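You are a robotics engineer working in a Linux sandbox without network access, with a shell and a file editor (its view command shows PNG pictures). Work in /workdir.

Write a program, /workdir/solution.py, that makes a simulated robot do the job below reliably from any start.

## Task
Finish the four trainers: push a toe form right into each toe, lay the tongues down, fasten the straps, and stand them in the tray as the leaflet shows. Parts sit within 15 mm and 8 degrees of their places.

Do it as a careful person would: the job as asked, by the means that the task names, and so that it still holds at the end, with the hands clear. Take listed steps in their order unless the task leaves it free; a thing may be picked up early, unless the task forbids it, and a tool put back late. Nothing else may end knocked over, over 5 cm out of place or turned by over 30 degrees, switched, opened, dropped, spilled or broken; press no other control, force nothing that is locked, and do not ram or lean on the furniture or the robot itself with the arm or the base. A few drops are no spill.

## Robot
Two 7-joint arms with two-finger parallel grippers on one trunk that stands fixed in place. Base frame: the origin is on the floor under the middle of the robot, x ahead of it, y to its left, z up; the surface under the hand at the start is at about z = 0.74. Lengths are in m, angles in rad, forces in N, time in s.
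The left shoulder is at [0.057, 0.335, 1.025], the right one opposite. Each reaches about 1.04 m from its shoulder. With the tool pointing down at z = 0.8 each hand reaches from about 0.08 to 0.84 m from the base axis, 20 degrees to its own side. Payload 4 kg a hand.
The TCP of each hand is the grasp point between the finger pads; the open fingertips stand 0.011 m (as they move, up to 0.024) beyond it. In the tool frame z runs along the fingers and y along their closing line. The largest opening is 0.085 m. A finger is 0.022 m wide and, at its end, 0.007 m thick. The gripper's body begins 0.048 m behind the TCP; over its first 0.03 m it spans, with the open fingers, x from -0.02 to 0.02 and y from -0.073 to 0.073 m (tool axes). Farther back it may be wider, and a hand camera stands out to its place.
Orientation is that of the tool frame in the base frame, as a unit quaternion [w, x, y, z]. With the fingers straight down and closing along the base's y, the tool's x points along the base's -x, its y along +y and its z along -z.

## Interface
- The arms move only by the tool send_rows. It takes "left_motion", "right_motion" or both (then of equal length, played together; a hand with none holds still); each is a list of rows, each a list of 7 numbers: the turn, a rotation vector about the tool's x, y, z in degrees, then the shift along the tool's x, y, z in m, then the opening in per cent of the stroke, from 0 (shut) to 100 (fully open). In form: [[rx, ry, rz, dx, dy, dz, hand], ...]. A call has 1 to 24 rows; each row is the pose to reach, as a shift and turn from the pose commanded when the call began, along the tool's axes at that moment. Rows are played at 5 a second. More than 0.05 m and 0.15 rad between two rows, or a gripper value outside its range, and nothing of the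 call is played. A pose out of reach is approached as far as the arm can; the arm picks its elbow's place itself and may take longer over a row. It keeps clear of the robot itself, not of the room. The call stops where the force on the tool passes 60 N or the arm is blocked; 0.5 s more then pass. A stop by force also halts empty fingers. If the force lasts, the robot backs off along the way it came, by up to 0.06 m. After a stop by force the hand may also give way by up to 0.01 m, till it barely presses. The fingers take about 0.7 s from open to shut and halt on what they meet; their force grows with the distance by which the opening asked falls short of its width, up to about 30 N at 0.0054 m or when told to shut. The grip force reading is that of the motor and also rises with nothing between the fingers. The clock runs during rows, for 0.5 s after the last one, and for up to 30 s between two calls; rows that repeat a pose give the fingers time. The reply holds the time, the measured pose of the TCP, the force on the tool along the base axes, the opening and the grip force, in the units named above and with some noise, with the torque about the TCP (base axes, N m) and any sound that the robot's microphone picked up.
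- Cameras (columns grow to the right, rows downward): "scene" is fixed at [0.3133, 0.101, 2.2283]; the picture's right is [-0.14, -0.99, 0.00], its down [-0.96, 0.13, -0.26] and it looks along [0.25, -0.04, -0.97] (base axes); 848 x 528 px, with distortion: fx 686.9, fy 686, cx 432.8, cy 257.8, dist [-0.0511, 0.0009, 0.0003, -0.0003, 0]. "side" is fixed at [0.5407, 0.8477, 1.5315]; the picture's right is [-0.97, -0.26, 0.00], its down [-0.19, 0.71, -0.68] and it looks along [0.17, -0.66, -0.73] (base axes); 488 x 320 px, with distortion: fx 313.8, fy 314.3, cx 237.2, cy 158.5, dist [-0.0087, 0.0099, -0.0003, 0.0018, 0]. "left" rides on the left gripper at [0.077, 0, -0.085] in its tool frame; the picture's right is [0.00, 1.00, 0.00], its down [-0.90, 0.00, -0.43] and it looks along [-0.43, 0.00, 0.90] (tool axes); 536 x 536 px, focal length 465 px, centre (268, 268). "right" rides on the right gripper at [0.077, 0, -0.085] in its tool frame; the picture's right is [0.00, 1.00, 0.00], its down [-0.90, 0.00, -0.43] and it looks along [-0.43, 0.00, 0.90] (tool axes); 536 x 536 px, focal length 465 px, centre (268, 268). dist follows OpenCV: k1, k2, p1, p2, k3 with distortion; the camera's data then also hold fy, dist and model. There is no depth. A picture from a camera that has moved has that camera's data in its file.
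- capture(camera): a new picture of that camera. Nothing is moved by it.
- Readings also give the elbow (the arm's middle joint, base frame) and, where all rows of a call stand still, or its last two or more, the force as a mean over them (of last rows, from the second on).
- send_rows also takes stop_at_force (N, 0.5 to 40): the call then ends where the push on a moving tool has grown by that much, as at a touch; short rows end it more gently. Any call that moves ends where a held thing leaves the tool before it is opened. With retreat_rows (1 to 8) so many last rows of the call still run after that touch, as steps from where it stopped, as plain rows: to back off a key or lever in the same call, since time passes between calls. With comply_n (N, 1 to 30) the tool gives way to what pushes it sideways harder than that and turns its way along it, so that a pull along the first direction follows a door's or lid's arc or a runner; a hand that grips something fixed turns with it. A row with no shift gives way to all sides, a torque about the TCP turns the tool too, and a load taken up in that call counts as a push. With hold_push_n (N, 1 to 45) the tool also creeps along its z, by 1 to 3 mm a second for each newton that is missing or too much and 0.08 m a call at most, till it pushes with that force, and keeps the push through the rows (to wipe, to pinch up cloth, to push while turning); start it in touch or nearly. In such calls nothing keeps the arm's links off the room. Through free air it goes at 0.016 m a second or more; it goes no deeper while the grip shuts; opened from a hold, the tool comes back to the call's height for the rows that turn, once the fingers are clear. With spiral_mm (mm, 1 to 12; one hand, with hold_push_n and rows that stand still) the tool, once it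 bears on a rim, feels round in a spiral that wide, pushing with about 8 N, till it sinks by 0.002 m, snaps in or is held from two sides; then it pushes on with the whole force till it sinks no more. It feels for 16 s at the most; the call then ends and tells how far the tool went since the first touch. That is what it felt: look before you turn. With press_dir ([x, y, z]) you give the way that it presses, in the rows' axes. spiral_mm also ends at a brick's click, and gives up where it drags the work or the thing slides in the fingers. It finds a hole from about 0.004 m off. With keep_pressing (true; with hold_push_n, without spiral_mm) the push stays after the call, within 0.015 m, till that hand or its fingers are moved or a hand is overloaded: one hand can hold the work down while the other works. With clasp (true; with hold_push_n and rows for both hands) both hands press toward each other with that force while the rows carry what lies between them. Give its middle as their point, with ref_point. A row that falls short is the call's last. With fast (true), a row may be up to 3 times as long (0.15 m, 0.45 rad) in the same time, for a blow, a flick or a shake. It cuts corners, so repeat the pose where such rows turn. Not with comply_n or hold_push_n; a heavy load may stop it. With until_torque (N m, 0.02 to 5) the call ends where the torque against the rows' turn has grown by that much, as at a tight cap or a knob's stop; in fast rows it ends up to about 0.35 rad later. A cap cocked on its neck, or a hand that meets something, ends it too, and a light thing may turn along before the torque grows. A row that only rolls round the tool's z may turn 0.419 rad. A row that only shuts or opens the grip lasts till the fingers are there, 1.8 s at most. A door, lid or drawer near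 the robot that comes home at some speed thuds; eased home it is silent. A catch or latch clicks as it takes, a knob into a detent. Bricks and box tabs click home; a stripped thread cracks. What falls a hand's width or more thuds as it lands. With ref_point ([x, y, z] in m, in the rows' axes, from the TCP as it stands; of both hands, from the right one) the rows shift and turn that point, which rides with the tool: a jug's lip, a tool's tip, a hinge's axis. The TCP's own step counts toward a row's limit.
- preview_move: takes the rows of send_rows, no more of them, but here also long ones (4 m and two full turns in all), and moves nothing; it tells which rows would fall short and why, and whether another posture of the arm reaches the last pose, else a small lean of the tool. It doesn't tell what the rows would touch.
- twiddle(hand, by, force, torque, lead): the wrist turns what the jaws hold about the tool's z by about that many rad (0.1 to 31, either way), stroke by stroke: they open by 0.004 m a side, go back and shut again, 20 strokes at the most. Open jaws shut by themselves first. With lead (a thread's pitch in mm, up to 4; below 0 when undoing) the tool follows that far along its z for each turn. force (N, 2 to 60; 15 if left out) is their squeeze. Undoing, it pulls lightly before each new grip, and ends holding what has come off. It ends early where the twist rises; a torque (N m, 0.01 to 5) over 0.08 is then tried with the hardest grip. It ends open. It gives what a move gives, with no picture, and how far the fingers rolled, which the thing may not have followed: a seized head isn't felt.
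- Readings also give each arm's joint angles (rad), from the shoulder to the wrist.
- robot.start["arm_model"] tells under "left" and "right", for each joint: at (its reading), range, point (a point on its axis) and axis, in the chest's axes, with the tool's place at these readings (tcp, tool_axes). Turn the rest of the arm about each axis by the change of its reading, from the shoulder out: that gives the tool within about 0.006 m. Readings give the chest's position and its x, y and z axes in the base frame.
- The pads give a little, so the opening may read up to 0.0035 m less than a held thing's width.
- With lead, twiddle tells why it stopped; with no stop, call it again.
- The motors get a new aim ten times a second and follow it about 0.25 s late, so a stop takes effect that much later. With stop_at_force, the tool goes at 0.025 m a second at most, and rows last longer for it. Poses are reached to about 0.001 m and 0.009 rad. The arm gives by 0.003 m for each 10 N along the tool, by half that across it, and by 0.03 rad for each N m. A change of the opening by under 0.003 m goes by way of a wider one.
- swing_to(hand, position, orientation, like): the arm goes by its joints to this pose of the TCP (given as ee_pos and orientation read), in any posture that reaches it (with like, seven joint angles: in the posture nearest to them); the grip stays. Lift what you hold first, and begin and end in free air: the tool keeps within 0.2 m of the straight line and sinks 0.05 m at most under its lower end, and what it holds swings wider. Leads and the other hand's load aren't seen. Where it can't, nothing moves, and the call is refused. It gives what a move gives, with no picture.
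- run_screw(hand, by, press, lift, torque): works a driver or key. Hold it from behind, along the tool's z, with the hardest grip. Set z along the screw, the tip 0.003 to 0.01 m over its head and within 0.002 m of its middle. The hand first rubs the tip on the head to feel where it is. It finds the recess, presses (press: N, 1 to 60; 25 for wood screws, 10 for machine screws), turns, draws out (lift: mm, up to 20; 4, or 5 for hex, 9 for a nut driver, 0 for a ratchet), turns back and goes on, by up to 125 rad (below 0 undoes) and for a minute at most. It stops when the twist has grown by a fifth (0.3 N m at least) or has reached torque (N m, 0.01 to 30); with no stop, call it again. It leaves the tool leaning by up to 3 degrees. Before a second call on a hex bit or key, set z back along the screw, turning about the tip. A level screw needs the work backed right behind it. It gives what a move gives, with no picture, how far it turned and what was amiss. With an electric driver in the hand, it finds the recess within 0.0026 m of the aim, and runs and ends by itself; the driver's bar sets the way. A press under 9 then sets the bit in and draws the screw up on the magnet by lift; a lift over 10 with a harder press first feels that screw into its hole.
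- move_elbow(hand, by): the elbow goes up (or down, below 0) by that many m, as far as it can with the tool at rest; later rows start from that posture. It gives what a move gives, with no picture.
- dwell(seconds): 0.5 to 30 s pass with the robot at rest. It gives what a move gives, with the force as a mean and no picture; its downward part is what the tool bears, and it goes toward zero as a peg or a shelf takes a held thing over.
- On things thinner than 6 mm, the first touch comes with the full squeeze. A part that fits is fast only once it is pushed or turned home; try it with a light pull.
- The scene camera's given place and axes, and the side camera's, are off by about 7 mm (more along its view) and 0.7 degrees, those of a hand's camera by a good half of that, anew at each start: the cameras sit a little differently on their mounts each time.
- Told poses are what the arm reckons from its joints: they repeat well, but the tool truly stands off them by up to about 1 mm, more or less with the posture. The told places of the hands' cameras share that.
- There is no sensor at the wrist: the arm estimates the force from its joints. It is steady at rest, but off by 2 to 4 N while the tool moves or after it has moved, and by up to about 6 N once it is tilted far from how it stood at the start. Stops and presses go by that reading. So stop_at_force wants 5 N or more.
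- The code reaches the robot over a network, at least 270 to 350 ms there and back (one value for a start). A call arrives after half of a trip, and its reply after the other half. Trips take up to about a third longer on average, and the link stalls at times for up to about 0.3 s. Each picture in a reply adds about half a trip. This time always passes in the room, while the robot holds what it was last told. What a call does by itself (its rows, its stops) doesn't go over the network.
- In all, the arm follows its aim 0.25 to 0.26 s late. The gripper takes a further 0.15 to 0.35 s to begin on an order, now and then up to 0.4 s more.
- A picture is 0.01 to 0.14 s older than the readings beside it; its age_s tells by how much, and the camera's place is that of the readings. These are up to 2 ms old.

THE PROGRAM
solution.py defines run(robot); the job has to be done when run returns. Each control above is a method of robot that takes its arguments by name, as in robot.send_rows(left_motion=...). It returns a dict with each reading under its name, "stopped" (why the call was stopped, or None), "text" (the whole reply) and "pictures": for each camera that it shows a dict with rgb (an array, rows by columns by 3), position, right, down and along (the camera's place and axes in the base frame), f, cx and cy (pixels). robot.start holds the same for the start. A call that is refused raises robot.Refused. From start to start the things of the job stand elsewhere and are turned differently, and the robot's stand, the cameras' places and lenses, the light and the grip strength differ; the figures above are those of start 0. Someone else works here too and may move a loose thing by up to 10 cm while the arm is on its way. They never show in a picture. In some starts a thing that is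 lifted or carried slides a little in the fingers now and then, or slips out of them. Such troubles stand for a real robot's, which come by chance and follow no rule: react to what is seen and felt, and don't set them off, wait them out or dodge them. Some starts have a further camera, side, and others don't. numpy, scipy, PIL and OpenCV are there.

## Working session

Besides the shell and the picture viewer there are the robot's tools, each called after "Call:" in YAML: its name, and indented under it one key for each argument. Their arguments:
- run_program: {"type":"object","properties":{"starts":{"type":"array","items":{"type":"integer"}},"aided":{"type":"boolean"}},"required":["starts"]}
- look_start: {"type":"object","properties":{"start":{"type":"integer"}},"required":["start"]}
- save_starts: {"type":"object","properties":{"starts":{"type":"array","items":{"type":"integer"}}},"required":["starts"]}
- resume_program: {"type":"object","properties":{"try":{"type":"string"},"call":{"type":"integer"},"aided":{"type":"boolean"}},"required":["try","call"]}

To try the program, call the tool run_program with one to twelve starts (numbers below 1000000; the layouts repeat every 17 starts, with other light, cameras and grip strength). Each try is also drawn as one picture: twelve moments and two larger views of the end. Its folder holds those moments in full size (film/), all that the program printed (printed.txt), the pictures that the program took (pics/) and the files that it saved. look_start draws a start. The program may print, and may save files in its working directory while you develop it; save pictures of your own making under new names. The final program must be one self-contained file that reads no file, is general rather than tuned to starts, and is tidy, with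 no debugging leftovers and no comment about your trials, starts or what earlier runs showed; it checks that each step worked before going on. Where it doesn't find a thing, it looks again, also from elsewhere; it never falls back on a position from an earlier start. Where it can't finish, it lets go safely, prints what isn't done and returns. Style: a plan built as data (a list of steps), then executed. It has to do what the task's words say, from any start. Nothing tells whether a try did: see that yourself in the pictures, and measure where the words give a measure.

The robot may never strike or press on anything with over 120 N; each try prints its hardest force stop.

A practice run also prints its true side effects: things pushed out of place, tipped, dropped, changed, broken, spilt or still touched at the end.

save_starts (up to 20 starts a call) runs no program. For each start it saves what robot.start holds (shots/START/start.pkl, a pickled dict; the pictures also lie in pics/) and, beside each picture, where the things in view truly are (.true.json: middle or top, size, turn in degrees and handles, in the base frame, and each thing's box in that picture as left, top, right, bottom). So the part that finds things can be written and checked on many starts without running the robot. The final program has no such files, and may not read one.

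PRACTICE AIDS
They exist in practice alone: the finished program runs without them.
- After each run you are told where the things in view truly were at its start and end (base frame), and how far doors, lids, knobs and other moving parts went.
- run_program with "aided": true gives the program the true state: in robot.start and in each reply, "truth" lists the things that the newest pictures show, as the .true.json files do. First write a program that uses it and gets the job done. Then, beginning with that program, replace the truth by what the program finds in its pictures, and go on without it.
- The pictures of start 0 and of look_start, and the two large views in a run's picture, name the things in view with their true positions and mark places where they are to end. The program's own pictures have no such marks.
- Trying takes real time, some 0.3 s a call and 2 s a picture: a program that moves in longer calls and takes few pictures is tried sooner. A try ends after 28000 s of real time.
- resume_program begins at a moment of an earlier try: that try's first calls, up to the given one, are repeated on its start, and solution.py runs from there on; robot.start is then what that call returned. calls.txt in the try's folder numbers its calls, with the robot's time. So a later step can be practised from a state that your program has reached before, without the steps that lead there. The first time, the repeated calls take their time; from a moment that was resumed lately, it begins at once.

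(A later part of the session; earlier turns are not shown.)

```bash
cd /workdir && wc -l src/*.py && cat src/1_geometry.py src/2_*.py
```

```text
  138 src/1_geometry.py
  149 src/2_shapes.py
  428 src/3_vision.py
  185 src/4_arms.py
  186 src/5_planner.py
  259 src/6_motions.py
   79 src/7_bench.py
  481 src/8_worker.py
   58 src/9_plan.py
 1963 total
"""Finish four trainers: toe forms in, tongues down, straps fastened, then into the tray.

The hand cameras find the things by fitting their known shapes to the pictures. Each motion is
chosen from a family of tool poses that is checked for reach and for room, and each step of the
plan is checked by sight before the next one begins.

Poses are 4x4 matrices in metres, angles are in degrees. A thing's own frame has its origin under
its middle, x toward its toe or nose and z up; shapes are given in that frame in millimetres.
"""
import heapq
import itertools
import math
from collections import Counter
from contextlib import suppress
from dataclasses import dataclass, replace
from functools import lru_cache, partial

import cv2
import numpy as np
from scipy.optimize import least_squares
from scipy.spatial import cKDTree
from scipy.spatial.transform import Rotation

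HANDS = ("left", "right")
TABLE_Z = 0.74
FULL_GAP = 0.085


class Setback(Exception):
    """Something did not work; the step it belongs to may be tried again."""


# ---------------------------------------------------------------------------------- geometry

def mm(*values):
    return np.array(values, float) / 1000


def turn(axis, degrees):
    c, s = math.cos(math.radians(degrees)), math.sin(math.radians(degrees))
    i, j = {"x": (1, 2), "y": (2, 0), "z": (0, 1)}[axis]
    matrix = np.eye(3)
    matrix[i, i], matrix[i, j], matrix[j, i], matrix[j, j] = c, -s, s, c
    return matrix


def pose(position=(0, 0, 0), rotation=None):
    matrix = np.eye(4)
    matrix[:3, 3] = position
    if rotation is not None:
        matrix[:3, :3] = rotation
    return matrix


def level(x, y, yaw, z=0.0):
    return pose((x, y, z), turn("z", yaw))


def heading(frame):
    return math.degrees(math.atan2(frame[1, 0], frame[0, 0]))


def wrapped(degrees):
    return (degrees + 180) % 360 - 180


def inverse(frame):
    return pose(-frame[:3, :3].T @ frame[:3, 3], frame[:3, :3].T)


def carry(frame, points):
    return np.asarray(points) @ frame[:3, :3].T + frame[:3, 3]


def shifted(frame, x=0.0, y=0.0, z=0.0):
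    return pose((x, y, z)) @ frame


def apart(a, b):
    """Level distance and difference of heading between two poses."""
    return math.dist(a[:2, 3], b[:2, 3]), abs(wrapped(heading(a) - heading(b)))


def aim(yaw=0.0, pitch=0.0, roll=0.0, spin=0.0):
    """Tool rotation: fingers down and camera ahead, then leaning ahead and to the left."""
    lean = turn("z", yaw) @ turn("x", roll) @ turn("y", -pitch)
    return lean @ turn("z", spin) @ np.diag([1.0, -1.0, -1.0])


def subdivided(start, goals, step, degrees=7.5):
    """Poses after start that lead through the goals in steps no larger than those given."""
    poses = []
    for goal in goals:
        shift = goal[:3, 3] - start[:3, 3]
        twist = Rotation.from_matrix(start[:3, :3].T @ goal[:3, :3]).as_rotvec()
        count = max(1, math.ceil(np.linalg.norm(shift) / step),
                    math.ceil(math.degrees(np.linalg.norm(twist)) / degrees))
        shares = np.arange(1, count + 1)[:, None] / count
        turns = Rotation.from_rotvec(shares * twist).as_matrix()
        poses += [pose(start[:3, 3] + share * shift, start[:3, :3] @ part)
                  for share, part in zip(shares, turns)]
        start = goal
    return poses


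def ring(half, z=None):
    """Closed outline in metres from its left half in millimetres."""
    left = np.array([row if z is None else (*row, z) for row in half], float) / 1000
    return np.vstack([left, left[::-1] * (1, -1, 1)])


def resampled(line, count):
    run = np.r_[0, np.cumsum(np.linalg.norm(np.diff(line, axis=0), axis=1))]
    marks = np.linspace(0, run[-1], count)
    return np.column_stack([np.interp(marks, run, column) for column in line.T])


def skin(*lines, spacing=0.008):
    """Points on the surface that spans the given lines."""
    length = max(np.linalg.norm(np.diff(line, axis=0), axis=1).sum() for line in lines)
    lines = [resampled(line, math.ceil(length / spacing) + 1) for line in lines]
    points = [lines[0]]
    for lower, upper in zip(lines, lines[1:]):
        points += [np.linspace(a, b, math.ceil(math.dist(a, b) / spacing) + 1)[1:]
                   for a, b in zip(lower, upper)]
    return np.vstack(points)


def corners(boxes):
    """Corner points of boxes given as rows (x0, x1, y0, y1, z0, z1)."""
    picks = list(itertools.product((0, 1), (2, 3), (4, 5)))
    return np.asarray(boxes)[:, picks]


def ramp(value, low, high):
    return np.clip((value - low) / (high - low), 0, 1)


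# ------------------------------------------------------------------------------------ shapes

SOLE = [(-113, 0), (-110, 15), (-100, 29), (-85, 37), (-65, 38), (-40, 38), (-10, 40), (20, 42),
        (50, 43), (80, 38), (100, 30), (114, 17), (121, 0)]
UPPER = [(-103, 0), (-98, 16), (-80, 28), (-50, 34), (-20, 38), (20, 39), (50, 38), (80, 32),
         (100, 22), (113, 0)]
COLLAR = [(-113, 0, 102), (-109, 11, 101), (-97, 19, 96), (-80, 23, 86), (-60, 28, 81),
          (-45, 31, 85), (-30, 33, 88), (-10, 33, 81), (10, 30, 73), (24, 17, 69), (30, 0, 68)]
OPENING = [(-104, 0, 102), (-100, 9, 99), (-80, 15, 86), (-60, 19, 81), (-45, 22, 85),
           (-30, 25, 88), (-10, 26, 80), (5, 22, 73), (18, 14, 68), (24, 0, 66)]
INSOLE = [(-100, 0), (-98, 16), (-80, 26), (-50, 27), (-20, 28), (20, 33), (100, 30)]
TOE_MESH = [(68, 0, 57), (66, 11, 56), (58, 20, 56), (50, 26, 54), (70, 25, 51), (90, 19, 49),
            (102, 10, 48), (106, 0, 48)]
TONGUE = [(0, 0, 0), (-8, 22, 3), (-11, 27, 30), (-10, 27, 50), (-7, 16, 66), (-3, 0, 73)]
STRAP_OPEN = [(38, 62), (54, 80), (65, 111), (84, 130), (85, 150), (70, 173)]
STRAP_SHUT = [(39, 62), (34, 80), (20, 92), (0, 96), (-20, 92), (-34, 80), (-40, 60)]
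FORM_SECTIONS = [(-57.5, 15.3, 39.2), (-45, 21.1, 38.8), (-30, 25.4, 37.7), (-15, 29.3, 36),
                 (0, 30.1, 33.5), (15, 29.8, 30.4), (30, 27.9, 26.8), (42, 23.3, 22.5),
                 (50, 17.5, 17.5), (55, 10.1, 10.4), (57.5, 5.1, 1.3)]
FORM_ARCHES = [np.array([mm(x, width * math.cos(t), height * abs(math.sin(t)) ** 1.22)
                         for t in np.linspace(0, math.pi, 11)])
               for x, width, height in FORM_SECTIONS]
WAIST = 0.048  # the opening at which a form is held
WAIST_HEIGHT = 0.016  # just under its shoulders, which keep it from sliding out
FORK = 0.038  # the opening that fits round a form's rear without squeezing it
FORM_SPREAD = 40  # mm from its middle at which a form bears on the table, on the whole
TRAY_HALF = mm(131, 212)
TRAY_HEIGHT = 0.024
TRAY_FLOOR = 0.005
BAY_WIDTH = 0.104


def disc(x, z, radius):
    angles = np.linspace(0, 2 * math.pi, 12, endpoint=False)
    return np.array([mm(x + radius * math.cos(t), radius * math.sin(t), z) for t in angles])


def rectangle(half_x, half_y, z):
    return np.array([(-half_x, -half_y, z), (half_x, -half_y, z), (half_x, half_y, z),
                     (-half_x, half_y, z), (-half_x, -half_y, z)])


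def tongue_outline(down):
    return carry(pose(mm(31, 0, 68), turn("y", -60 if down else 0)), ring(TONGUE))


def strap_edges(side, shut):
    bends = STRAP_SHUT if shut else STRAP_OPEN
    return [np.array([mm(x, side * y, z) for y, z in bends]) for x in (-8, 14)]


@lru_cache(maxsize=None)
def shoe_surface(side, tongue_down, strapped):
    tongue = tongue_outline(tongue_down)
    half = len(tongue) // 2
    return np.vstack([skin(ring(SOLE, 3), ring(SOLE, 27), ring(UPPER, 45), ring(COLLAR)),
                      skin(tongue[:half], tongue[[0, half]], tongue[half:][::-1]),
                      skin(*strap_edges(side, strapped))])


@dataclass(eq=False)
class Thing:
    pose: np.ndarray

    def cloud(self):
        return carry(self.pose, self.surface)

    def __str__(self):
        return type(self).__name__.lower()


@dataclass
class Seat:
    """How a form sits in a shoe."""

    shortfall: float = math.inf  # mm by which it is short of the toe
    skew: float = 0.0  # mm by which its sticker lies left of the middle
    standing: bool = False  # still nose down between the collars


@dataclass(eq=False)
class Shoe(Thing):
    colour: str
    side: int  # where the strap is hinged: +1 (its left) on a right shoe, -1 on a left shoe
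    seat: Seat = None
    tongue_down: bool = False
    strapped: bool = False

    @property
    def filled(self):
        return bool(self.seat) and self.seat.shortfall < 4.5 and abs(self.seat.skew) < 5.5

    @property
    def surface(self):
        return shoe_surface(self.side, self.tongue_down, self.strapped)

    def __str__(self):
        return f"{self.colour} {'right' if self.side > 0 else 'left'} trainer"


class Form(Thing):
    surface = skin(*FORM_ARCHES)


class Tray(Thing):
    """Its x runs along the bays, away from the wall that is labelled for the heels."""

    surface = np.vstack(
        [skin(rectangle(*TRAY_HALF, 0.008), rectangle(*TRAY_HALF, TRAY_HEIGHT),
              rectangle(*(TRAY_HALF - 0.004), TRAY_HEIGHT))]
        + [skin(np.array([(x, k * BAY_WIDTH, 0.012) for x in (-TRAY_HALF[0], TRAY_HALF[0])]))
           for k in (-1, 0, 1)])

    def bay(self, number):
        """Middle of a bay's floor, counted from the left as seen from the heel side."""
        return self.pose @ pose((0, (1.5 - number) * BAY_WIDTH, TRAY_FLOOR))

    def holds(self, point):
        return bool(np.all(np.abs(carry(inverse(self.pose), point)[:2]) < TRAY_HALF))


class Leaflet(Thing):
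    """A card folded like a tent; its origin is the middle of its front edge."""

    edges = [mm((x, -210, z), (x, 210, z)) for x, z in ((0, 0), (170, 235), (220, 0))]
    surface = skin(*edges, spacing=0.012)


def finger_reach(gap):
    """How far the fingertips stand beyond the TCP; they swing forward as they close."""
    return 0.011 + 0.95 * (math.sqrt(0.05715 ** 2 - (gap / 2 - 0.005) ** 2) - 0.0431)


def hand_boxes(gap):
    """The half y > 0 of the hand as boxes in the tool frame, from the fingertip to the wrist."""
    h, tip, wide = 500 * gap, 1000 * finger_reach(gap), gap / FULL_GAP
    return mm((-11, 11, h, h + 8, tip - 10, tip),
              (-11, 11, h, h + 14, tip - 40, tip - 10),
              (-14, 14, h, h + 22, tip - 46, tip - 38),
              (-20, 20, h, h + 31, tip - 60, tip - 45),
              (-20, 20, 0, 46 + 27 * wide, tip - 75, tip - 60),
              (-20, 20, 0, 62 + 11 * wide, -95, tip - 75),
              (-38, 38, 0, 42, -165, -65),
              (30, 100, 0, 24, -120, -80),
              (-60, -30, 0, 20, -120, -84),
              (40, 95, 0, 45, -168, -140),
              (-48, 48, 0, 48, -350, -140))
```

```bash
cd /workdir && cat src/3_*.py
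```

```text
# ------------------------------------------------------------------------------------ vision

CAMERA_MOUNT = pose((0.077, 0, -0.085), turn("y", -25.5) @ turn("z", 90))
TABLE_TINT = np.float32([0.62, 1.0, 0.78])

# For each kind of patch in a thing's outline: how well each class of pixel speaks for it.
PATCHES = {
    "around": {},
    "leather": {"white": 1, "grey": 0.2, "blue": 0.5, "green": 0.5, "table": -1, "dark": -1},
    "blue": {"blue": 2, "table": -1, "dark": -1},
    "green": {"green": 2, "table": -0.5, "dark": -1},
    "lining": {"white": 0.5, "grey": 0.5, "table": -0.5, "dark": -0.3},
    "black": {"dark": 1, "white": -1, "grey": -1, "table": -1, "blue": -1, "green": -1},
    "gloss": {"dark": 1, "white": -1, "grey": 0.3, "table": -0.5, "blue": -1, "green": -1},
    "sticker": {"white": 2, "grey": 1, "dark": -2},
    "tongue": {"white": 0.8, "grey": 0.4, "blue": 0.8, "green": 0.8, "table": -0.5},
    "strap": {"white": 0.5, "grey": 0.1, "table": -0.5, "dark": -0.5},
    "plain": {"white": 1, "grey": 1, "table": -1, "dark": -1},
    "shaded": {"white": 1, "grey": 1, "table": -1, "dark": -0.2},
}
PATCH_CODES = {name: code for code, name in enumerate(PATCHES, 1)}


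@lru_cache(maxsize=None)
def shoe_patches(colour, side, tongue_down, strapped):
    rear, front = strap_edges(side, strapped)
    parts = [("leather", np.vstack([ring(SOLE, 3), ring(SOLE, 27), ring(UPPER, 45)]), "hull"),
             ("leather", np.vstack([ring(UPPER, 45), ring(COLLAR)]), "hull"),
             (colour, ring(TOE_MESH), "outline"),
             ("lining", ring(OPENING), "outline"),
             ("black", ring(INSOLE, 24), "lining"),
             ("sticker", disc(-60, 24, 10), "black"),
             ("tongue", tongue_outline(tongue_down), "hull")]
    parts += [("strap", np.vstack([rear[i:i + 2], front[i:i + 2]]), "hull")
              for i in range(len(rear) - 1)]
    toe_inward = level(0, 0, 1.15 * side)
    return [(kind, carry(toe_inward, points), manner) for kind, points, manner in parts]


def patches(thing):
    """How a thing looks: (kind, points, how it is drawn or what it shows through), in order."""
    if isinstance(thing, Shoe):
        return shoe_patches(thing.colour, thing.side, thing.tongue_down, thing.strapped)
    if isinstance(thing, Form):
        shell = np.vstack(FORM_ARCHES)
        return [("around", shell * (1.2, 1.35, 1), "hull"), ("black", shell, "hull"),
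                ("gloss", shell * (0.8, 0.55, 0.6) + mm(-4, 0, 12), "hull"),
                ("sticker", disc(-31, 37.5, 8), "outline")]
    if isinstance(thing, Tray):
        body = np.vstack([rectangle(*TRAY_HALF, TRAY_HEIGHT), rectangle(*(TRAY_HALF - 0.003), 0)])
        return [("around", body * (1.1, 1.06, 1), "hull"), ("shaded", body, "hull")]
    return [("plain", np.vstack(thing.edges), "hull")]


def classify(rgb):
    """Soft classes of the pixels; the table's own green serves to even out light and cast."""
    image = cv2.GaussianBlur(rgb.astype(np.float32), (0, 0), 1.0) + 8
    red, green, blue = np.log(image).transpose(2, 0, 1)
    cloth = (2 * green - red - blue > 0.55) & (green - blue > 0.15) & (image[..., 1] > 70)
    unclipped = ramp(image.min(2), 250, 228)
    reference = np.median(image[cloth], 0) if cloth.mean() > 0.01 else 150 * TABLE_TINT
    image *= TABLE_TINT / reference
    red, green, blue = np.log(image).transpose(2, 0, 1)
    over_red, over_blue = green - red, green - blue
    cloth = (cloth & (image[..., 1] > 0.6) & (over_blue > 0.17)).astype(np.float32)
    light = ((cv2.blur(cloth * image[..., 1], (201, 201)) + 0.02)
             / (cv2.blur(cloth, (201, 201)) + 0.02))
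    bright = image[..., 1] / light
    speckle = cv2.getStructuringElement(cv2.MORPH_ELLIPSE, (7, 7))
    dark = ramp(cv2.morphologyEx(bright, cv2.MORPH_OPEN, speckle), 0.62, 0.44)
    tinted = ramp(over_red, 0.17, 0.33) * (1 - dark) * unclipped
    table = tinted * ramp(over_blue - 0.25 * over_red, -0.02, 0.05)
    mesh = ramp(over_blue, -0.10, -0.20) * (1 - dark - tinted) * unclipped
    plain = 1 - dark - tinted - mesh
    white = plain * ramp(bright, 1.0, 1.35)
    return {"dark": dark, "table": table, "green": tinted - table, "blue": mesh,
            "white": white, "grey": plain - white,
            "dyed": ramp(np.abs(np.maximum(green, blue) - red), 0.2, 0.35) * unclipped}, bright


def tool_of(shot):
    told = pose(shot["position"], np.column_stack([shot[k] for k in ("right", "down", "along")]))
    return told @ inverse(CAMERA_MOUNT)


def sight_pads(shots):
    """Points on the edges of the open pads (tool frame) and the directions in which they show."""
    tip, half = finger_reach(FULL_GAP), FULL_GAP / 2
    edges = [((-0.007, half, tip), (0.007, half, tip), -1),
             ((-0.011, half, tip - 0.005), (-0.011, half, tip - 0.028), -1),
             ((0.011, half + 0.0013, tip - 0.005), (0.011, half + 0.0013, tip - 0.022), 1)]
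    spots = np.vstack([np.linspace(a, b, 16) * (1, s, 1) for a, b, _ in edges for s in (1, -1)])
    brighter = np.repeat([way * s for _, _, way in edges for s in (1, -1)], 16)
    greys = [np.log(shot["rgb"].astype(np.float32).mean(2) + 8) for shot in shots]
    focus, centre = shots[0]["f"], np.array([shots[0]["cx"], shots[0]["cy"]]) - 0.5

    def directions(changes):
        seen = carry(inverse(CAMERA_MOUNT), spots) - changes[:, None, :3]
        roll = changes[:, None, 3:] / 0.06 * (1, -1)
        return (seen[..., :2] + roll * seen[..., 1::-1]) / seen[..., 2:]

    best = np.zeros(4)
    for step, count, rolls, blur in ((0.0012, 15, 0, 3), (0.0004, 4, 4, 1.5), (0.0001, 4, 4, 1)):
        slope = np.median([np.gradient(cv2.GaussianBlur(grey, (0, 0), blur), axis=1) * blur
                           for grey in greys], 0)
        span = range(-count, count + 1)
        grid = best + step * np.array(list(itertools.product(span, span, span,
                                                             range(-rolls, rolls + 1))))
        slopes = cv2.remap(slope, np.float32(directions(grid) * focus + centre), None,
                           cv2.INTER_LINEAR)
        best = grid[np.tanh(4 * brighter * slopes).mean(1).argmax()]
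    return spots, directions(best[None])[0]


def matched_rays(shots):
    """For each pair of pictures: both tool poses and the rays to the features that they share."""
    sift, matcher = cv2.SIFT_create(contrastThreshold=0.02), cv2.BFMatcher()
    marked = []
    for shot in shots:
        marks, traits = sift.detectAndCompute(cv2.cvtColor(shot["rgb"], cv2.COLOR_RGB2GRAY), None)
        if len(marks) > 10:
            plane = (np.array([m.pt for m in marks]) + 0.25 - (shot["cx"], shot["cy"])) / shot["f"]
            marked.append((tool_of(shot), np.column_stack([plane, np.ones(len(marks))]), traits))
    pairs = []
    for (tool_a, rays_a, traits_a), (tool_b, rays_b, traits_b) in itertools.combinations(marked, 2):
        sure = [(first.queryIdx, first.trainIdx)
                for first, second in matcher.knnMatch(traits_a, traits_b, k=2)
                if first.distance < 0.7 * second.distance]
        if len(sure) > 10 and math.dist(tool_a[:3, 3], tool_b[:3, 3]) > 0.05:
            in_a, in_b = np.array(sure).T
            pairs.append((tool_a, tool_b, rays_a[in_a], rays_b[in_b]))
    return pairs


def calibrate_mount(shots):
    """The camera's true pose on the hand: the pads show where they are and shared rays meet."""
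    spots, shown = sight_pads(shots)
    pairs, focus = matched_rays(shots), shots[0]["f"]

    def mount(change):
        return CAMERA_MOUNT @ pose(change[:3], Rotation.from_rotvec(change[3:]).as_matrix())

    def misfit(change):
        seen = carry(inverse(mount(change)), spots)
        errors = [focus * (seen[:, :2] / seen[:, 2:] - shown).ravel(), change[3:] / 0.02]
        for tool_a, tool_b, rays_a, rays_b in pairs:
            link = inverse(tool_a @ mount(change)) @ tool_b @ mount(change)
            normals = np.cross(link[:3, 3], rays_b @ link[:3, :3].T)
            errors.append(focus * (normals * rays_a).sum(1) / np.linalg.norm(normals, axis=1))
        return np.concatenate(errors)

    change = np.zeros(6)
    for tolerance in (8.0, 2.0, 0.6):
        change = least_squares(misfit, change, loss="cauchy", f_scale=tolerance, x_scale=0.005).x
    return mount(change)


class Picture:
    """A hand camera's picture, with the parts that the hand itself hides masked."""

    def __init__(self, shot, mount, gap):
        self.tool = tool_of(shot)
        self.camera = self.tool @ mount
        self.focus, self.centre = shot["f"], np.array([shot["cx"], shot["cy"]]) - 0.5
        self.classes, self.bright = classify(shot["rgb"])
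        self.size = self.bright.shape
        hidden = np.zeros(self.size, np.uint8)
        for box, side in itertools.product(corners(hand_boxes(gap)[:4]), (1, -1)):
            self.fill(hidden, carry(self.tool, box * (1, side, 1)), 1)
        self.free = cv2.dilate(hidden, np.ones((13, 13))) == 0
        self.evidence = np.stack([np.zeros(self.size, np.float32)] + [
            sum((weight * self.classes[name] for name, weight in weights.items()),
                np.zeros(self.size, np.float32)) for weights in PATCHES.values()])

    def project(self, points):
        seen = carry(inverse(self.camera), points)
        return seen[..., :2] / np.maximum(seen[..., 2:], 0.02) * self.focus + self.centre

    def ground(self, pixel, height):
        """Where a pixel's ray is at that height over the table."""
        ray = self.camera[:3, :3] @ np.r_[(pixel - self.centre) / self.focus, 1]
        return self.camera[:3, 3] + ray * (TABLE_Z + height - self.camera[2, 3]) / min(ray[2], -0.05)

    def sample(self, image, points):
        """The image at a grid of points, and which of them are in plain view."""
        u, v = np.float32(self.project(points)).transpose(2, 0, 1)
        return (cv2.remap(image, u, v, cv2.INTER_LINEAR),
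                cv2.remap(np.float32(self.free), u, v, cv2.INTER_LINEAR) > 0.99)

    def fill(self, canvas, points, code, hull=True):
        outline = np.int32(np.round(self.project(points) * 16))
        cv2.fillPoly(canvas, [cv2.convexHull(outline) if hull else outline], code, shift=4)

    def draw(self, thing):
        canvas = np.zeros(self.size, np.uint8)
        for kind, points, manner in patches(thing):
            points = carry(thing.pose, points)
            if manner in PATCH_CODES:
                layer = np.zeros_like(canvas)
                self.fill(layer, points, PATCH_CODES[manner])
                canvas[(layer == canvas) & (layer > 0)] = PATCH_CODES[kind]
            else:
                self.fill(canvas, points, PATCH_CODES[kind], manner == "hull")
        return canvas

    def besides(self, things):
        """Mask of what is hidden neither by the hand nor by these things."""
        covered = np.zeros(self.size, np.uint8)
        for thing in things:
            covered |= self.draw(thing) > PATCH_CODES["around"]
        return self.free & (cv2.dilate(covered, np.ones((5, 5))) == 0)

    def score(self, thing, mask):
        canvas = (self.draw(thing) * mask).ravel()
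        pixels = np.flatnonzero(canvas)
        return float(self.evidence.reshape(len(self.evidence), -1)[canvas[pixels], pixels].sum())

    def pixel_area(self, place):
        return (carry(inverse(self.camera), place)[2] / self.focus) ** 2

    def in_view(self, thing, mask):
        u, v = np.float32(self.project(thing.cloud()[None, ::5])).transpose(2, 0, 1)
        return float(cv2.remap(np.float32(mask), u, v, cv2.INTER_NEAREST).mean())

    def blobs(self, image, mask, height, least_area):
        """Middles of the blobs of a class that cover at least that area, largest first."""
        solid = cv2.morphologyEx(np.uint8((image > 0.5) & mask), cv2.MORPH_OPEN, np.ones((7, 7)))
        _, _, stats, middles = cv2.connectedComponentsWithStats(solid)
        found = []
        for pixels, middle in zip(stats[1:, cv2.CC_STAT_AREA], middles[1:]):
            place = self.ground(middle, height)
            area = pixels * self.pixel_area(place)
            if area > least_area:
                found.append((area, place))
        return [place for _, place in sorted(found, key=lambda entry: -entry[0])]


def likeness(thing, picture, mask):
    """From 0 to 1: how well the least convincing visible patch of a thing matches."""
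    if isinstance(thing, Shoe):
        tests = [(thing.colour, thing.colour), ("black", "dark"),
                 ("leather", "white", "grey", thing.colour)]
    elif isinstance(thing, Form):
        tests = [("black", "dark"), ("around", "table", "grey", "white")]
    else:
        tests = [("shaded", "white", "grey", "dark"), ("around", "table", "dark")]
    canvas, shares = picture.draw(thing) * mask, []
    for kind, *names in tests:
        patch = canvas == PATCH_CODES[kind]
        if patch.sum() * picture.pixel_area(thing.pose[:3, 3]) > 0.0008:
            shares.append(sum(picture.classes[name][patch].mean() for name in names))
    return min(shares, default=0.0)


def slide_on_table(x, y, swing):
    return level(x, y, math.degrees(swing))


def fit(thing, views, first=0.008, last=0.0004, change=slide_on_table):
    """Move a copy of a thing till it best explains the views (picture, mask); with its score."""
    lever = 0.6 * np.abs(thing.surface).max()
    moves = [np.array(move) * sign for sign in (1, -1)
             for move in ((1, 0, 0), (0, 1, 0), (0, 0, 1), (0, 0.7, 0.7), (0, 0.7, -0.7))]

    def score(candidate):
        return sum(picture.score(candidate, mask) for picture, mask in views)

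    best, step = score(thing), first
    for _ in range(60):
        before = best
        for x, y, swing in np.array(moves) * step:
            candidate = replace(thing, pose=thing.pose @ change(x, y, swing / lever))
            value = score(candidate)
            if value > best:
                best, thing = value, candidate
        if best == before:
            step /= 2
            if step < last:
                break
    return best, thing


def best_fit(guesses, views, keep=2, first=0.008):
    guesses = sorted(guesses, key=lambda guess: -sum(p.score(guess, mask) for p, mask in views))
    rough = [fit(guess, views, first, 0.002) for guess in guesses[:keep]]
    return fit(max(rough, key=lambda entry: entry[0])[1], views, 0.001)[1]


def poses_around(place, offset, turns, z=TABLE_Z):
    """Poses of every heading that put a thing's point (offset, 0) at a place."""
    return [level(*place[:2], yaw, z) @ pose((-offset, 0, 0)) for yaw in turns]


def find_shoes(picture, kinds, others=()):
    """Upright shoes in a picture, each a copy of that one of the kinds which it resembles most."""
    found = []
    for colour in sorted({kind.colour for kind in kinds}):
        for toe in picture.blobs(picture.classes[colour], picture.besides(others), 0.052, 0.0008):
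            mask = picture.besides([*others, *found])
            guesses = [replace(kind, pose=frame) for kind in kinds if kind.colour == colour
                       for frame in poses_around(toe, 0.081, range(0, 360, 12))]
            shoe = best_fit(guesses, [(picture, mask)], keep=3)
            if picture.in_view(shoe, mask) > 0.55 and likeness(shoe, picture, mask) > 0.6:
                found.append(shoe)
    return found


def find_forms(picture, tray, others=()):
    found = []
    for middle in picture.blobs(picture.classes["dark"], picture.besides(others), 0.02, 0.0014):
        floor = TABLE_Z + (TRAY_FLOOR if tray and tray.holds(middle) else 0)
        for _ in range(2):
            mask = picture.besides([*others, *found])
            guesses = [Form(frame) for frame in poses_around(middle, 0, range(0, 360, 20), floor)]
            form = best_fit(guesses, [(picture, mask)], keep=3, first=0.016)
            form = best_fit([form, Form(form.pose @ level(0, 0, 180))], [(picture, mask)])
            if picture.in_view(form, mask) < 0.6 or likeness(form, picture, mask) < 0.72:
                break
            found.append(form)
    return found


def plain_blobs(views, height, least_area):
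    return [middle for picture, mask in views for middle in picture.blobs(
        picture.classes["grey"] + picture.classes["white"], mask, height, least_area)]


def find_tray(pictures, others):
    views = [(picture, picture.besides(others)) for picture in pictures]
    guesses = [Tray(frame) for middle in plain_blobs(views, TRAY_HEIGHT, 0.02)
               for frame in poses_around(middle, 0, range(-90, 90, 15))]
    guesses = [guess for guess in guesses if any(p.in_view(guess, p.free) > 0.6 for p in pictures)]
    if guesses:
        tray = best_fit(guesses, views, keep=3, first=0.032)
        if any(picture.in_view(tray, picture.free) > 0.6 and likeness(tray, picture, mask) > 0.75
               for picture, mask in views):
            return tray
    return None


def find_leaflet(pictures, table, others):
    views = [(picture, picture.besides(others)) for picture in pictures]
    guesses = [Leaflet(frame) for middle in plain_blobs(views, 0.055, 0.015)
               if table.right < middle[1] < table.left and middle[0] > table.front
               for frame in poses_around(middle, 0.04, (-15, 0, 15))]
    return best_fit(guesses, views, first=0.032) if guesses else None


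@dataclass
class Table:
    front: float
    right: float
    left: float

    def bears(self, points):
        x, y = points[:, 0], points[:, 1]
        return x.min() > self.front + 0.01 and y.min() > self.right and y.max() < self.left


def find_table(pictures):
    """The table's edges: where its green ends, seen from above, with a drop in brightness."""
    step = 0.002
    xs, ys = np.arange(0.3, 1.05, step), np.arange(-1.0, 1.0, step)
    grid = np.stack(np.meshgrid(xs, ys, TABLE_Z, indexing="ij"), -1)[:, :, 0]
    layers = [picture.sample(picture.classes["table"] * np.minimum(picture.bright, 1) ** 2, grid)
              for picture in pictures]
    cloth = np.max([values * seen for values, seen in layers], 0)

    def span(profile, places):
        inside = np.flatnonzero(profile > 0.65)
        if not len(inside):
            raise Setback("the table is not in view")
        return places[inside[0]], places[inside[-1]]

    return Table(span(np.percentile(cloth, 92, axis=1), xs)[0],
                 *span(np.percentile(cloth, 85, axis=0), ys))


def label_contrast(picture, tray):
    """How much brighter the middle of the tray's heel wall is than the rest; None if unseen."""
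    ys, zs = np.arange(-0.09, 0.091, 0.003), np.arange(0.003, 0.018, 0.001)
    wall = np.stack(np.meshgrid(0.002 - TRAY_HALF[0], ys, zs, indexing="ij"), -1)[0]
    values, seen = picture.sample(picture.bright, carry(tray.pose, wall))
    if seen.mean() < 0.95:
        return None
    columns = values.mean(1)
    return float(np.median(columns[np.abs(ys) < 0.04]) / np.median(columns[np.abs(ys) > 0.052]))


def lattice(xs, ys, z):
    return np.stack(np.meshgrid(xs, ys, z, indexing="ij"), -1)[:, :, 0] / 1000


def form_seat(picture, shoe):
    """How the form sits in a shoe, told by its sticker; None if only the plain insole shows."""
    def brightness(points):
        return picture.sample(picture.bright, carry(shoe.pose, points))[0]

    def find_disc(places, radius):
        places = places.reshape(-1, 3)
        inside, outside = (ramp(brightness(places[:, None] + disc(0, 0, size)), 0.35, 0.6)
                           for size in (0.8 * radius, 1.3 * radius))
        contrasts = inside.mean(1) - outside[:, 2:-1].mean(1)
        return places[contrasts.argmax()], contrasts.max()

    sticker, contrast = find_disc(lattice(range(-52, 25), range(-16, 17), 61.5), 8)
    if contrast > 0.55:
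        along = brightness(sticker + lattice(range(-9, 10), range(-5, 6), 0)).max(1)
        foreshortened = sticker[0] < 0.008 and (along > 0.6 * along.max()).sum() < 10
        return Seat(standing=True) if foreshortened else Seat(19 - 1000 * sticker[0], 1000 * sticker[1])
    front = brightness(lattice(range(-30, 12), range(-9, 10), 50))
    if np.std(front - cv2.GaussianBlur(front, (0, 0), 4)) < 0.025:
        return None
    insole_label = find_disc(lattice(range(-67, -53), range(-6, 7), 24), 9.8)[1]
    return Seat(standing=insole_label > 0.8)


def closures(picture, shoe):
    """Whether a shoe's tongue lies down and its strap runs across it, as seen from above."""
    def dyed(*lines):
        points = carry(shoe.pose, skin(*lines, spacing=0.002))
        return picture.sample(picture.classes["dyed"], points[None])[0].mean()

    tongue = dyed(*(mm((x, -15, z), (x, 15, z)) for x, z in ((-13, 93), (-23, 99))))
    uncovered = dyed(*(mm(*((x, shoe.side * y, z) for y, z in STRAP_SHUT[2:6])) for x in (-3, 7)))
    return bool(tongue > 0.4), bool(tongue > 0.4 and uncovered < 0.1)
```

```bash
cd /workdir && cat src/4_*.py src/5_*.py
```

```text
# -------------------------------------------------------------------------------------- arms

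class Arm:
    """Kinematics of one arm. Joint angles are in radians, a row for each of several postures."""

    def __init__(self, start, side):
        model = start["arm_model"][side]
        chest = pose(start["chest position"], np.array(start["chest axes"]).T)
        self.at, (self.low, self.high) = np.array(model["at"]), np.array(model["range"]).T
        self.points = carry(chest, model["point"])
        self.axes = np.array(model["axis"]) @ chest[:3, :3].T
        self.axes /= np.linalg.norm(self.axes, axis=1, keepdims=True)
        self.tool = chest @ pose(model["tcp"], np.array(model["tool_axes"]).T)
        self.screws = np.zeros((7, 4, 4))
        self.screws[:, :3, :3] = np.cross(np.eye(3), self.axes[:, None])
        self.screws[:, :3, 3] = np.cross(self.points, self.axes)
        (self.upright,), (joints,), (axes,) = self.forward(np.zeros((1, 7)))
        self.senses = np.sign(axes[range(7), [2, 1, 2, 1, 2, 1, 2]])
        self.shoulder = np.r_[joints[0, :2], joints[1, 2]]
        self.upper, self.fore, self.wrist = np.diff([*joints[[1, 3, 5], 2], self.upright[2, 3]])
        self.reach = self.upper + self.fore - 0.007

    def forward(self, angles):
        change = (angles - self.at)[..., None, None]
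        links = (np.eye(4) + np.sin(change) * self.screws
                 + (1 - np.cos(change)) * (self.screws @ self.screws))
        frames = np.stack(list(itertools.accumulate(links.swapaxes(0, 1), np.matmul)), 1)
        joints = (frames[..., :3, :3] @ self.points[..., None])[..., 0] + frames[..., :3, 3]
        axes = (frames[..., :3, :3] @ self.axes[..., None])[..., 0]
        return frames[:, -1] @ self.tool, joints, axes

    def toward(self, angles, goal, rounds):
        """Least change of the joints that brings the tool to a pose, and what is still amiss."""
        for _ in range(rounds):
            tool, joints, axes = self.forward(angles)
            error = np.hstack([goal[:3, 3] - tool[:, :3, 3],
                               0.15 * np.cross(tool[:, :3, :3], goal[None, :3, :3], axis=1).sum(2)])
            slopes = np.dstack([np.cross(axes, tool[:, None, :3, 3] - joints), 0.3 * axes])
            gram = slopes.swapaxes(1, 2) @ slopes + 5e-5 * np.eye(6)
            change = (slopes @ np.linalg.solve(gram, error[..., None]))[..., 0]
            change /= np.maximum(1, np.abs(change).max(1, keepdims=True) / 0.2)
            angles = np.clip(angles + change, self.low, self.high)
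        return angles, np.linalg.norm(error, axis=1)

    def wrist_offset(self, tool):
        return tool[:3, 3] - self.wrist * tool[:3, 2] - self.shoulder

    def reaches(self, tool):
        return 0.30 < np.linalg.norm(self.wrist_offset(tool)) <= self.reach

    def drawn_in(self, tool, spare=0.002):
        """The pose, moved level toward the shoulder if it is out of reach."""
        offset = self.wrist_offset(tool)
        most = math.sqrt(max((self.reach - spare) ** 2 - offset[2] ** 2, 0))
        return shifted(tool, *offset[:2] * min(0, most / np.linalg.norm(offset[:2]) - 1))

    def bearing(self, place):
        return math.degrees(math.atan2(place[1] - self.shoulder[1], place[0] - self.shoulder[0]))

    def postures(self, tool):
        """Postures for a pose, with the elbow swung to several places and the wrist either way."""
        offset = self.wrist_offset(tool)
        distance = np.linalg.norm(offset)
        ahead = offset / distance
        aside = np.cross((0, 0, 1), ahead) / np.linalg.norm(ahead[:2])
        along = (self.upper ** 2 - self.fore ** 2 + distance ** 2) / (2 * distance)
        out = math.sqrt(max(self.upper ** 2 - along ** 2, 1e-4))

        def point_at(frame, direction, sign=None):
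            x, y, z = frame.T @ direction
            sign = sign or math.copysign(1, x)
            twist, bend = math.atan2(sign * y, sign * x), sign * math.atan2(math.hypot(x, y), z)
            return [twist, bend], frame @ Rotation.from_euler("ZY", (twist, bend)).as_matrix()

        seeds = []
        for swing, sign in itertools.product(np.radians([0, 12, -12, 25, -25, 45, -45]), (1, -1)):
            elbow = along * ahead + out * (math.cos(swing) * np.cross(ahead, aside)
                                           + math.sin(swing) * aside)
            shoulder_angles, frame = point_at(np.eye(3), elbow)
            elbow_angles, frame = point_at(frame, offset - elbow, 1)
            wrist_angles, frame = point_at(frame, tool[:3, 2], sign)
            spin = math.radians(heading(frame.T @ tool[:3, :3] @ self.upright[:3, :3].T))
            seeds.append(self.senses * (shoulder_angles + elbow_angles + wrist_angles + [spin]))
        angles, error = self.toward(np.clip(seeds, self.low, self.high), tool, 8)
        return angles[error < 0.0005]

    def follow(self, angles, path):
        """Joint angles (posture, step, joint) along a path, for the postures that can keep to it."""
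        trail, worst = [angles], np.zeros(len(angles))
        for goal in path:
            angles, error = self.toward(angles, goal, 3)
            trail.append(angles)
            worst = np.maximum(worst, error)
        return np.stack(trail, 1)[worst < 0.001]


class Hand:
    """One arm with its gripper and camera, as the robot's controls drive them."""

    def __init__(self, robot, side):
        self.robot, self.side, self.arm = robot, side, Arm(robot.start, side)
        self.mount = CAMERA_MOUNT
        self.rest = pose(self.arm.shoulder + (0.38, 0, 0.07), aim(pitch=10))
        self.load = self.grip = None  # the held thing, posed in the tool frame, and how it is held
        self.trail = []  # the poses passed since the fingers last took hold
        self.read(robot.start)
        self.asked_pose, self.asked_gap = self.pose, self.gap

    def read(self, reply):
        w, x, y, z = reply[f"{self.side}_orientation"]
        self.pose = pose(reply[f"{self.side}_ee_pos"], Rotation.from_quat((x, y, z, w)).as_matrix())
        self.gap = float(np.clip(reply[f"{self.side}_finger_gap"], 0, FULL_GAP))
        self.angles = np.array(reply[f"{self.side}_joint angles"])

    def move(self, goals, step=0.03, touch=None):
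        """Go through the poses. False if the tool was stopped, as by a touch of that force."""
        path = subdivided(self.asked_pose, goals, step, min(7.5, 600 * step))
        options = {"stop_at_force": touch} if touch else {}
        while path:
            part, path = path[:24], path[24:]
            rows = [np.r_[Rotation.from_matrix(change[:3, :3]).as_rotvec(degrees=True),
                          change[:3, 3], 100 * self.asked_gap / FULL_GAP].tolist()
                    for change in inverse(self.asked_pose) @ np.array(part)]
            reply = self.robot.send_rows(**{f"{self.side}_motion": rows}, **options)
            self.read(reply)
            if not reply["stopped"] and "out of reach" not in reply["text"]:
                self.asked_pose = part[-1]
                self.trail += part
                continue
            distances = [math.dist(self.pose[:3, 3], tool[:3, 3]) for tool in part]
            self.asked_pose = self.pose
            self.trail += part[:np.argmin(distances)]
            if "left the tool" in str(reply["stopped"]) and not self.load:
                path = subdivided(self.pose, part[np.argmin(distances):] + path, step)
            elif reply["stopped"] or distances[-1] > 0.003:
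                return False
        return True

    def must_move(self, goals, step=0.03, touch=None):
        if not self.move(goals, step, touch):
            raise Setback(f"the {self.side} hand was stopped on its way")

    def set_gap(self, gap, halt=0.0):
        """Ask for an opening and wait for the fingers to get there, or to the width of a halt."""
        gap = min(gap, FULL_GAP)
        if abs(gap - self.asked_gap) > 0.001:
            self.asked_gap = gap
            self.move([self.asked_pose] * 2)
            if abs(self.gap - max(gap, halt)) > 0.004:
                self.move([self.asked_pose] * 3)

    def swing(self, goal, posture):
        x, y, z, w = Rotation.from_matrix(goal[:3, :3]).as_quat().tolist()
        try:
            reply = self.robot.swing_to(hand=self.side, position=goal[:3, 3].tolist(),
                                        orientation=[w, x, y, z], like=posture.tolist())
        except self.robot.Refused:
            return False
        self.read(reply)
        self.asked_pose = self.pose if reply["stopped"] else goal
        return not reply["stopped"]

    def capture(self):
        return self.robot.capture(camera=self.side)["pictures"][self.side]

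    def picture(self):
        return Picture(self.capture(), self.mount, self.gap)

    def take(self, thing, grip):
        self.set_gap(grip.width - grip.squeeze, grip.width)
        self.load, self.grip = replace(thing, pose=inverse(grip.tool)), grip
        self.trail = [self.asked_pose]

    def feels_something(self):
        return self.gap > self.asked_gap + 0.0008

    def feel_hold(self):
        if not self.feels_something() or abs(self.gap - self.grip.width) > 0.005 + self.grip.width / 10:
            raise Setback(f"the {self.side} hand has no proper hold")

    def held(self):
        """The held thing where it is now, in a list that is empty if there is none."""
        return [replace(self.load, pose=self.pose @ self.load.pose)] if self.load else []


# ---------------------------------------------------------------------------------- planning

SAFE_Z = TABLE_Z + 0.215
WALL_GAP = 0.012  # beyond the table's sides everything counts as wall
LEAST_ROOM = 0.002
AMPLE_ROOM = 0.012
STRAP_GIVE = mm(0, 0, 0, 4, 0, 0)  # the hand's sides may brush the strap of the shoe they work on


@dataclass
class Leg:
    goals: list
    gap: float
    work: Thing = None  # what the fingers, but not the rest of the hand, may touch
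    load: Thing = None  # what is carried clear of everything, posed in the tool frame


@dataclass
class Motion:
    cost: float
    hand: Hand
    legs: list
    purpose: object = None
    entry: np.ndarray = None
    posture: np.ndarray = None


@lru_cache(maxsize=None)
def hand_shape(gap):
    boxes = hand_boxes(gap)
    outline = corners(boxes).reshape(-1, 3)
    return np.float32(boxes), np.vstack([outline, outline * (1, -1, 1)])


def distance_to_boxes(tools, boxes, cloud):
    local = np.float32((cloud - tools[:, None, :3, 3]) @ tools[:, :3, :3]).reshape(-1, 3)
    local[:, 1] = np.abs(local[:, 1])
    low, high = boxes[:, ::2], boxes[:, 1::2]
    near = local[np.all((local > low.min(0) - AMPLE_ROOM) & (local < high.max(0) + AMPLE_ROOM), 1)]
    outside = np.maximum(0, np.maximum(low - near[:, None], near[:, None] - high))
    return math.sqrt((outside ** 2).sum(2).min(initial=AMPLE_ROOM ** 2))


def cheapest(motions):
    return min((motion for motion in motions if motion and math.isfinite(motion.cost)),
               key=lambda motion: motion.cost, default=None)


class Planner:
    """Chooses among motions, given the things that they have to keep clear of."""

    def __init__(self, table, things):
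        self.right, self.left = table.right - WALL_GAP, table.left + WALL_GAP
        self.cloud = np.vstack([np.zeros((1, 3))] + [thing.cloud() for thing in things])
        self.tree = cKDTree(self.cloud)

    def wall_room(self, points):
        return min(points[..., 1].min() - self.right, self.left - points[..., 1].max())

    def room_for(self, points):
        nearest = self.tree.query(points.reshape(-1, 3), distance_upper_bound=0.02)[0].min()
        return min(nearest - 0.003, self.wall_room(points), AMPLE_ROOM)

    def room(self, tools, leg):
        tools = np.array(tools)
        boxes, outline = hand_shape(leg.gap)

        def swept(points):
            return points @ tools[:, :3, :3].swapaxes(1, 2) + tools[:, None, :3, 3]

        points = swept(outline)
        low, high = points.min((0, 1)) - AMPLE_ROOM, points.max((0, 1)) + AMPLE_ROOM
        if points[..., 2].min() < TABLE_Z + 0.001 or self.wall_room(points) < LEAST_ROOM:
            return 0
        if leg.work and distance_to_boxes(tools, boxes[3:] - STRAP_GIVE, leg.work.cloud()) == 0:
            return 0
        near = self.cloud[np.all((self.cloud > low) & (self.cloud < high), 1)]
        room = min(self.wall_room(points), distance_to_boxes(tools, boxes, near))
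        if leg.load and room >= LEAST_ROOM:
            room = min(room, self.room_for(swept(leg.load.cloud()[::2])))
        return room

    def raised(self, hand, tool, leg):
        """The pose, lifted over everything on the table and kept well off the walls."""
        points = carry(tool, np.vstack([hand_shape(leg.gap)[1]]
                                       + ([leg.load.cloud()] if leg.load else [])))
        aside = (max(0, self.right + 0.03 - points[:, 1].min())
                 + min(0, self.left - 0.03 - points[:, 1].max()))
        rise = max(0, SAFE_Z - points[:, 2].min())
        return hand.arm.drawn_in(shifted(tool, 0, aside, rise), 0.012)

    def strain(self, arm, trails):
        """How unwelcome each trail of joint angles is; infinite where the arm would not fit."""
        joints = arm.forward(trails.reshape(-1, 7))[1].reshape(*trails.shape, 3)
        ys = joints[:, :, [3, 5], 1]
        wall = np.minimum(ys - self.right, self.left - ys).min((1, 2)) - 0.058
        slack = np.minimum(trails - arm.low, arm.high - trails).min(1)
        fastest = np.abs(np.diff(trails, axis=1)).max((1, 2), initial=0)
        cost = (4 * (np.maximum(0, 0.45 - slack) ** 2).sum(1) + 3 * ramp(wall, 0.04, 0) ** 2
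                + 10 * np.maximum(0, fastest - 0.25)
                + (trails ** 2).mean(1) @ (0.03, 0, 0.1, 0, 0.15, 0, 0.03))
        fits = (wall > 0) & (slack.min(1) > 0.06) & (joints[:, :, 3, 2].min(1) > SAFE_Z + 0.05)
        return np.where(fits, cost, np.inf)

    def posture_for(self, hand, entry, path):
        """The best posture in which to begin a path, with its cost."""
        trails = hand.arm.follow(hand.arm.postures(entry), path)
        if not len(trails):
            return math.inf, None
        costs = self.strain(hand.arm, trails)
        choice = (costs + 0.02 * ((trails[:, 0] - hand.angles) ** 2).sum(1)).argmin()
        return costs[choice], trails[choice, 0]

    def swing_is_clear(self, hand, posture):
        """Whether the joints can turn evenly to a posture, even if the tool sags on the way."""
        trail = np.linspace(hand.angles, posture, 32)[1:]
        tools = hand.arm.forward(trail)[0]
        tools[:, 2, 3] -= 0.025
        return (self.room(tools, Leg([], hand.gap)) > LEAST_ROOM
                and np.isfinite(self.strain(hand.arm, trail[None, 5:])[0]))

    def rough_cost(self, motion):
        """The cost as far as the given poses alone tell it."""
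        arm = motion.hand.arm
        if not all(arm.reaches(goal) for leg in motion.legs for goal in leg.goals):
            return math.inf
        return motion.cost + self.crowding((leg.goals, leg) for leg in motion.legs)

    def crowding(self, stretches):
        least = AMPLE_ROOM
        for tools, leg in stretches:
            least = min(least, self.room(tools, leg))
            if least < LEAST_ROOM:
                return math.inf
        return 3 * ramp(least, AMPLE_ROOM, LEAST_ROOM) ** 2

    def complete(self, motion):
        """The motion with its way in from above, a last leg back up, its posture and full cost."""
        hand, first, last = motion.hand, motion.legs[0], motion.legs[-1]
        entry = self.raised(hand, first.goals[0], first)
        legs = motion.legs + [replace(last, goals=[self.raised(hand, last.goals[-1], last)])]
        starts = [entry] + [leg.goals[-1] for leg in legs]
        cost = motion.cost + self.crowding((subdivided(start, leg.goals, 0.012, 5), leg)
                                           for start, leg in zip(starts, legs))
        if math.isinf(cost):
            return replace(motion, cost=cost)
        path = subdivided(entry, [goal for leg in legs for goal in leg.goals], 0.03)
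        strain, posture = self.posture_for(hand, entry, path)
        return replace(motion, cost=cost + strain, legs=legs, entry=entry, posture=posture)

    def linked(self, pick, then):
        """Two complete motions as one, in one posture and joined by the lowest way that is clear."""
        hand, start, goal = pick.hand, pick.legs[-2].goals[-1], then.legs[0].goals[0]
        for top in max(start[2, 3], goal[2, 3]) + np.arange(0, 0.2, 0.015):
            up, across = (shifted(tool, z=top - tool[2, 3]) for tool in (start, goal))
            way = list(map(hand.arm.drawn_in, subdivided(up, [up, up, across, across], 0.038, 7.4)))
            sagging = [shifted(tool, z=-0.006) for tool in subdivided(way[0], way, 0.02)]
            if self.room(sagging, then.legs[0]) >= AMPLE_ROOM:
                legs = [*pick.legs[:-1], replace(then.legs[0], goals=way), *then.legs]
                path = subdivided(pick.entry, [goal for leg in legs for goal in leg.goals], 0.04)
                strain, posture = self.posture_for(hand, pick.entry, path)
                cost = pick.cost + then.cost + strain + len(way) / 12 + 8 * (top - start[2, 3])
                return Motion(cost, hand, legs, (pick.purpose, then.purpose), pick.entry, posture)
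        return None

    def ranked(self, motions):
        """The feasible motions, roughly the cheapest first; each is worked out only when due."""
        queue = [(motion.cost, number, 0, motion) for number, motion in enumerate(motions)]
        heapq.heapify(queue)
        while queue:
            cost, number, stage, motion = heapq.heappop(queue)
            if stage == 2:
                yield motion
                continue
            if stage == 0:
                cost = self.rough_cost(motion)
            else:
                motion = self.complete(motion)
                cost = motion.cost - 0.3
            if math.isfinite(cost):
                heapq.heappush(queue, (cost, number, stage + 1, motion))

    def best(self, motions):
        return next(self.ranked(motions), None)
```

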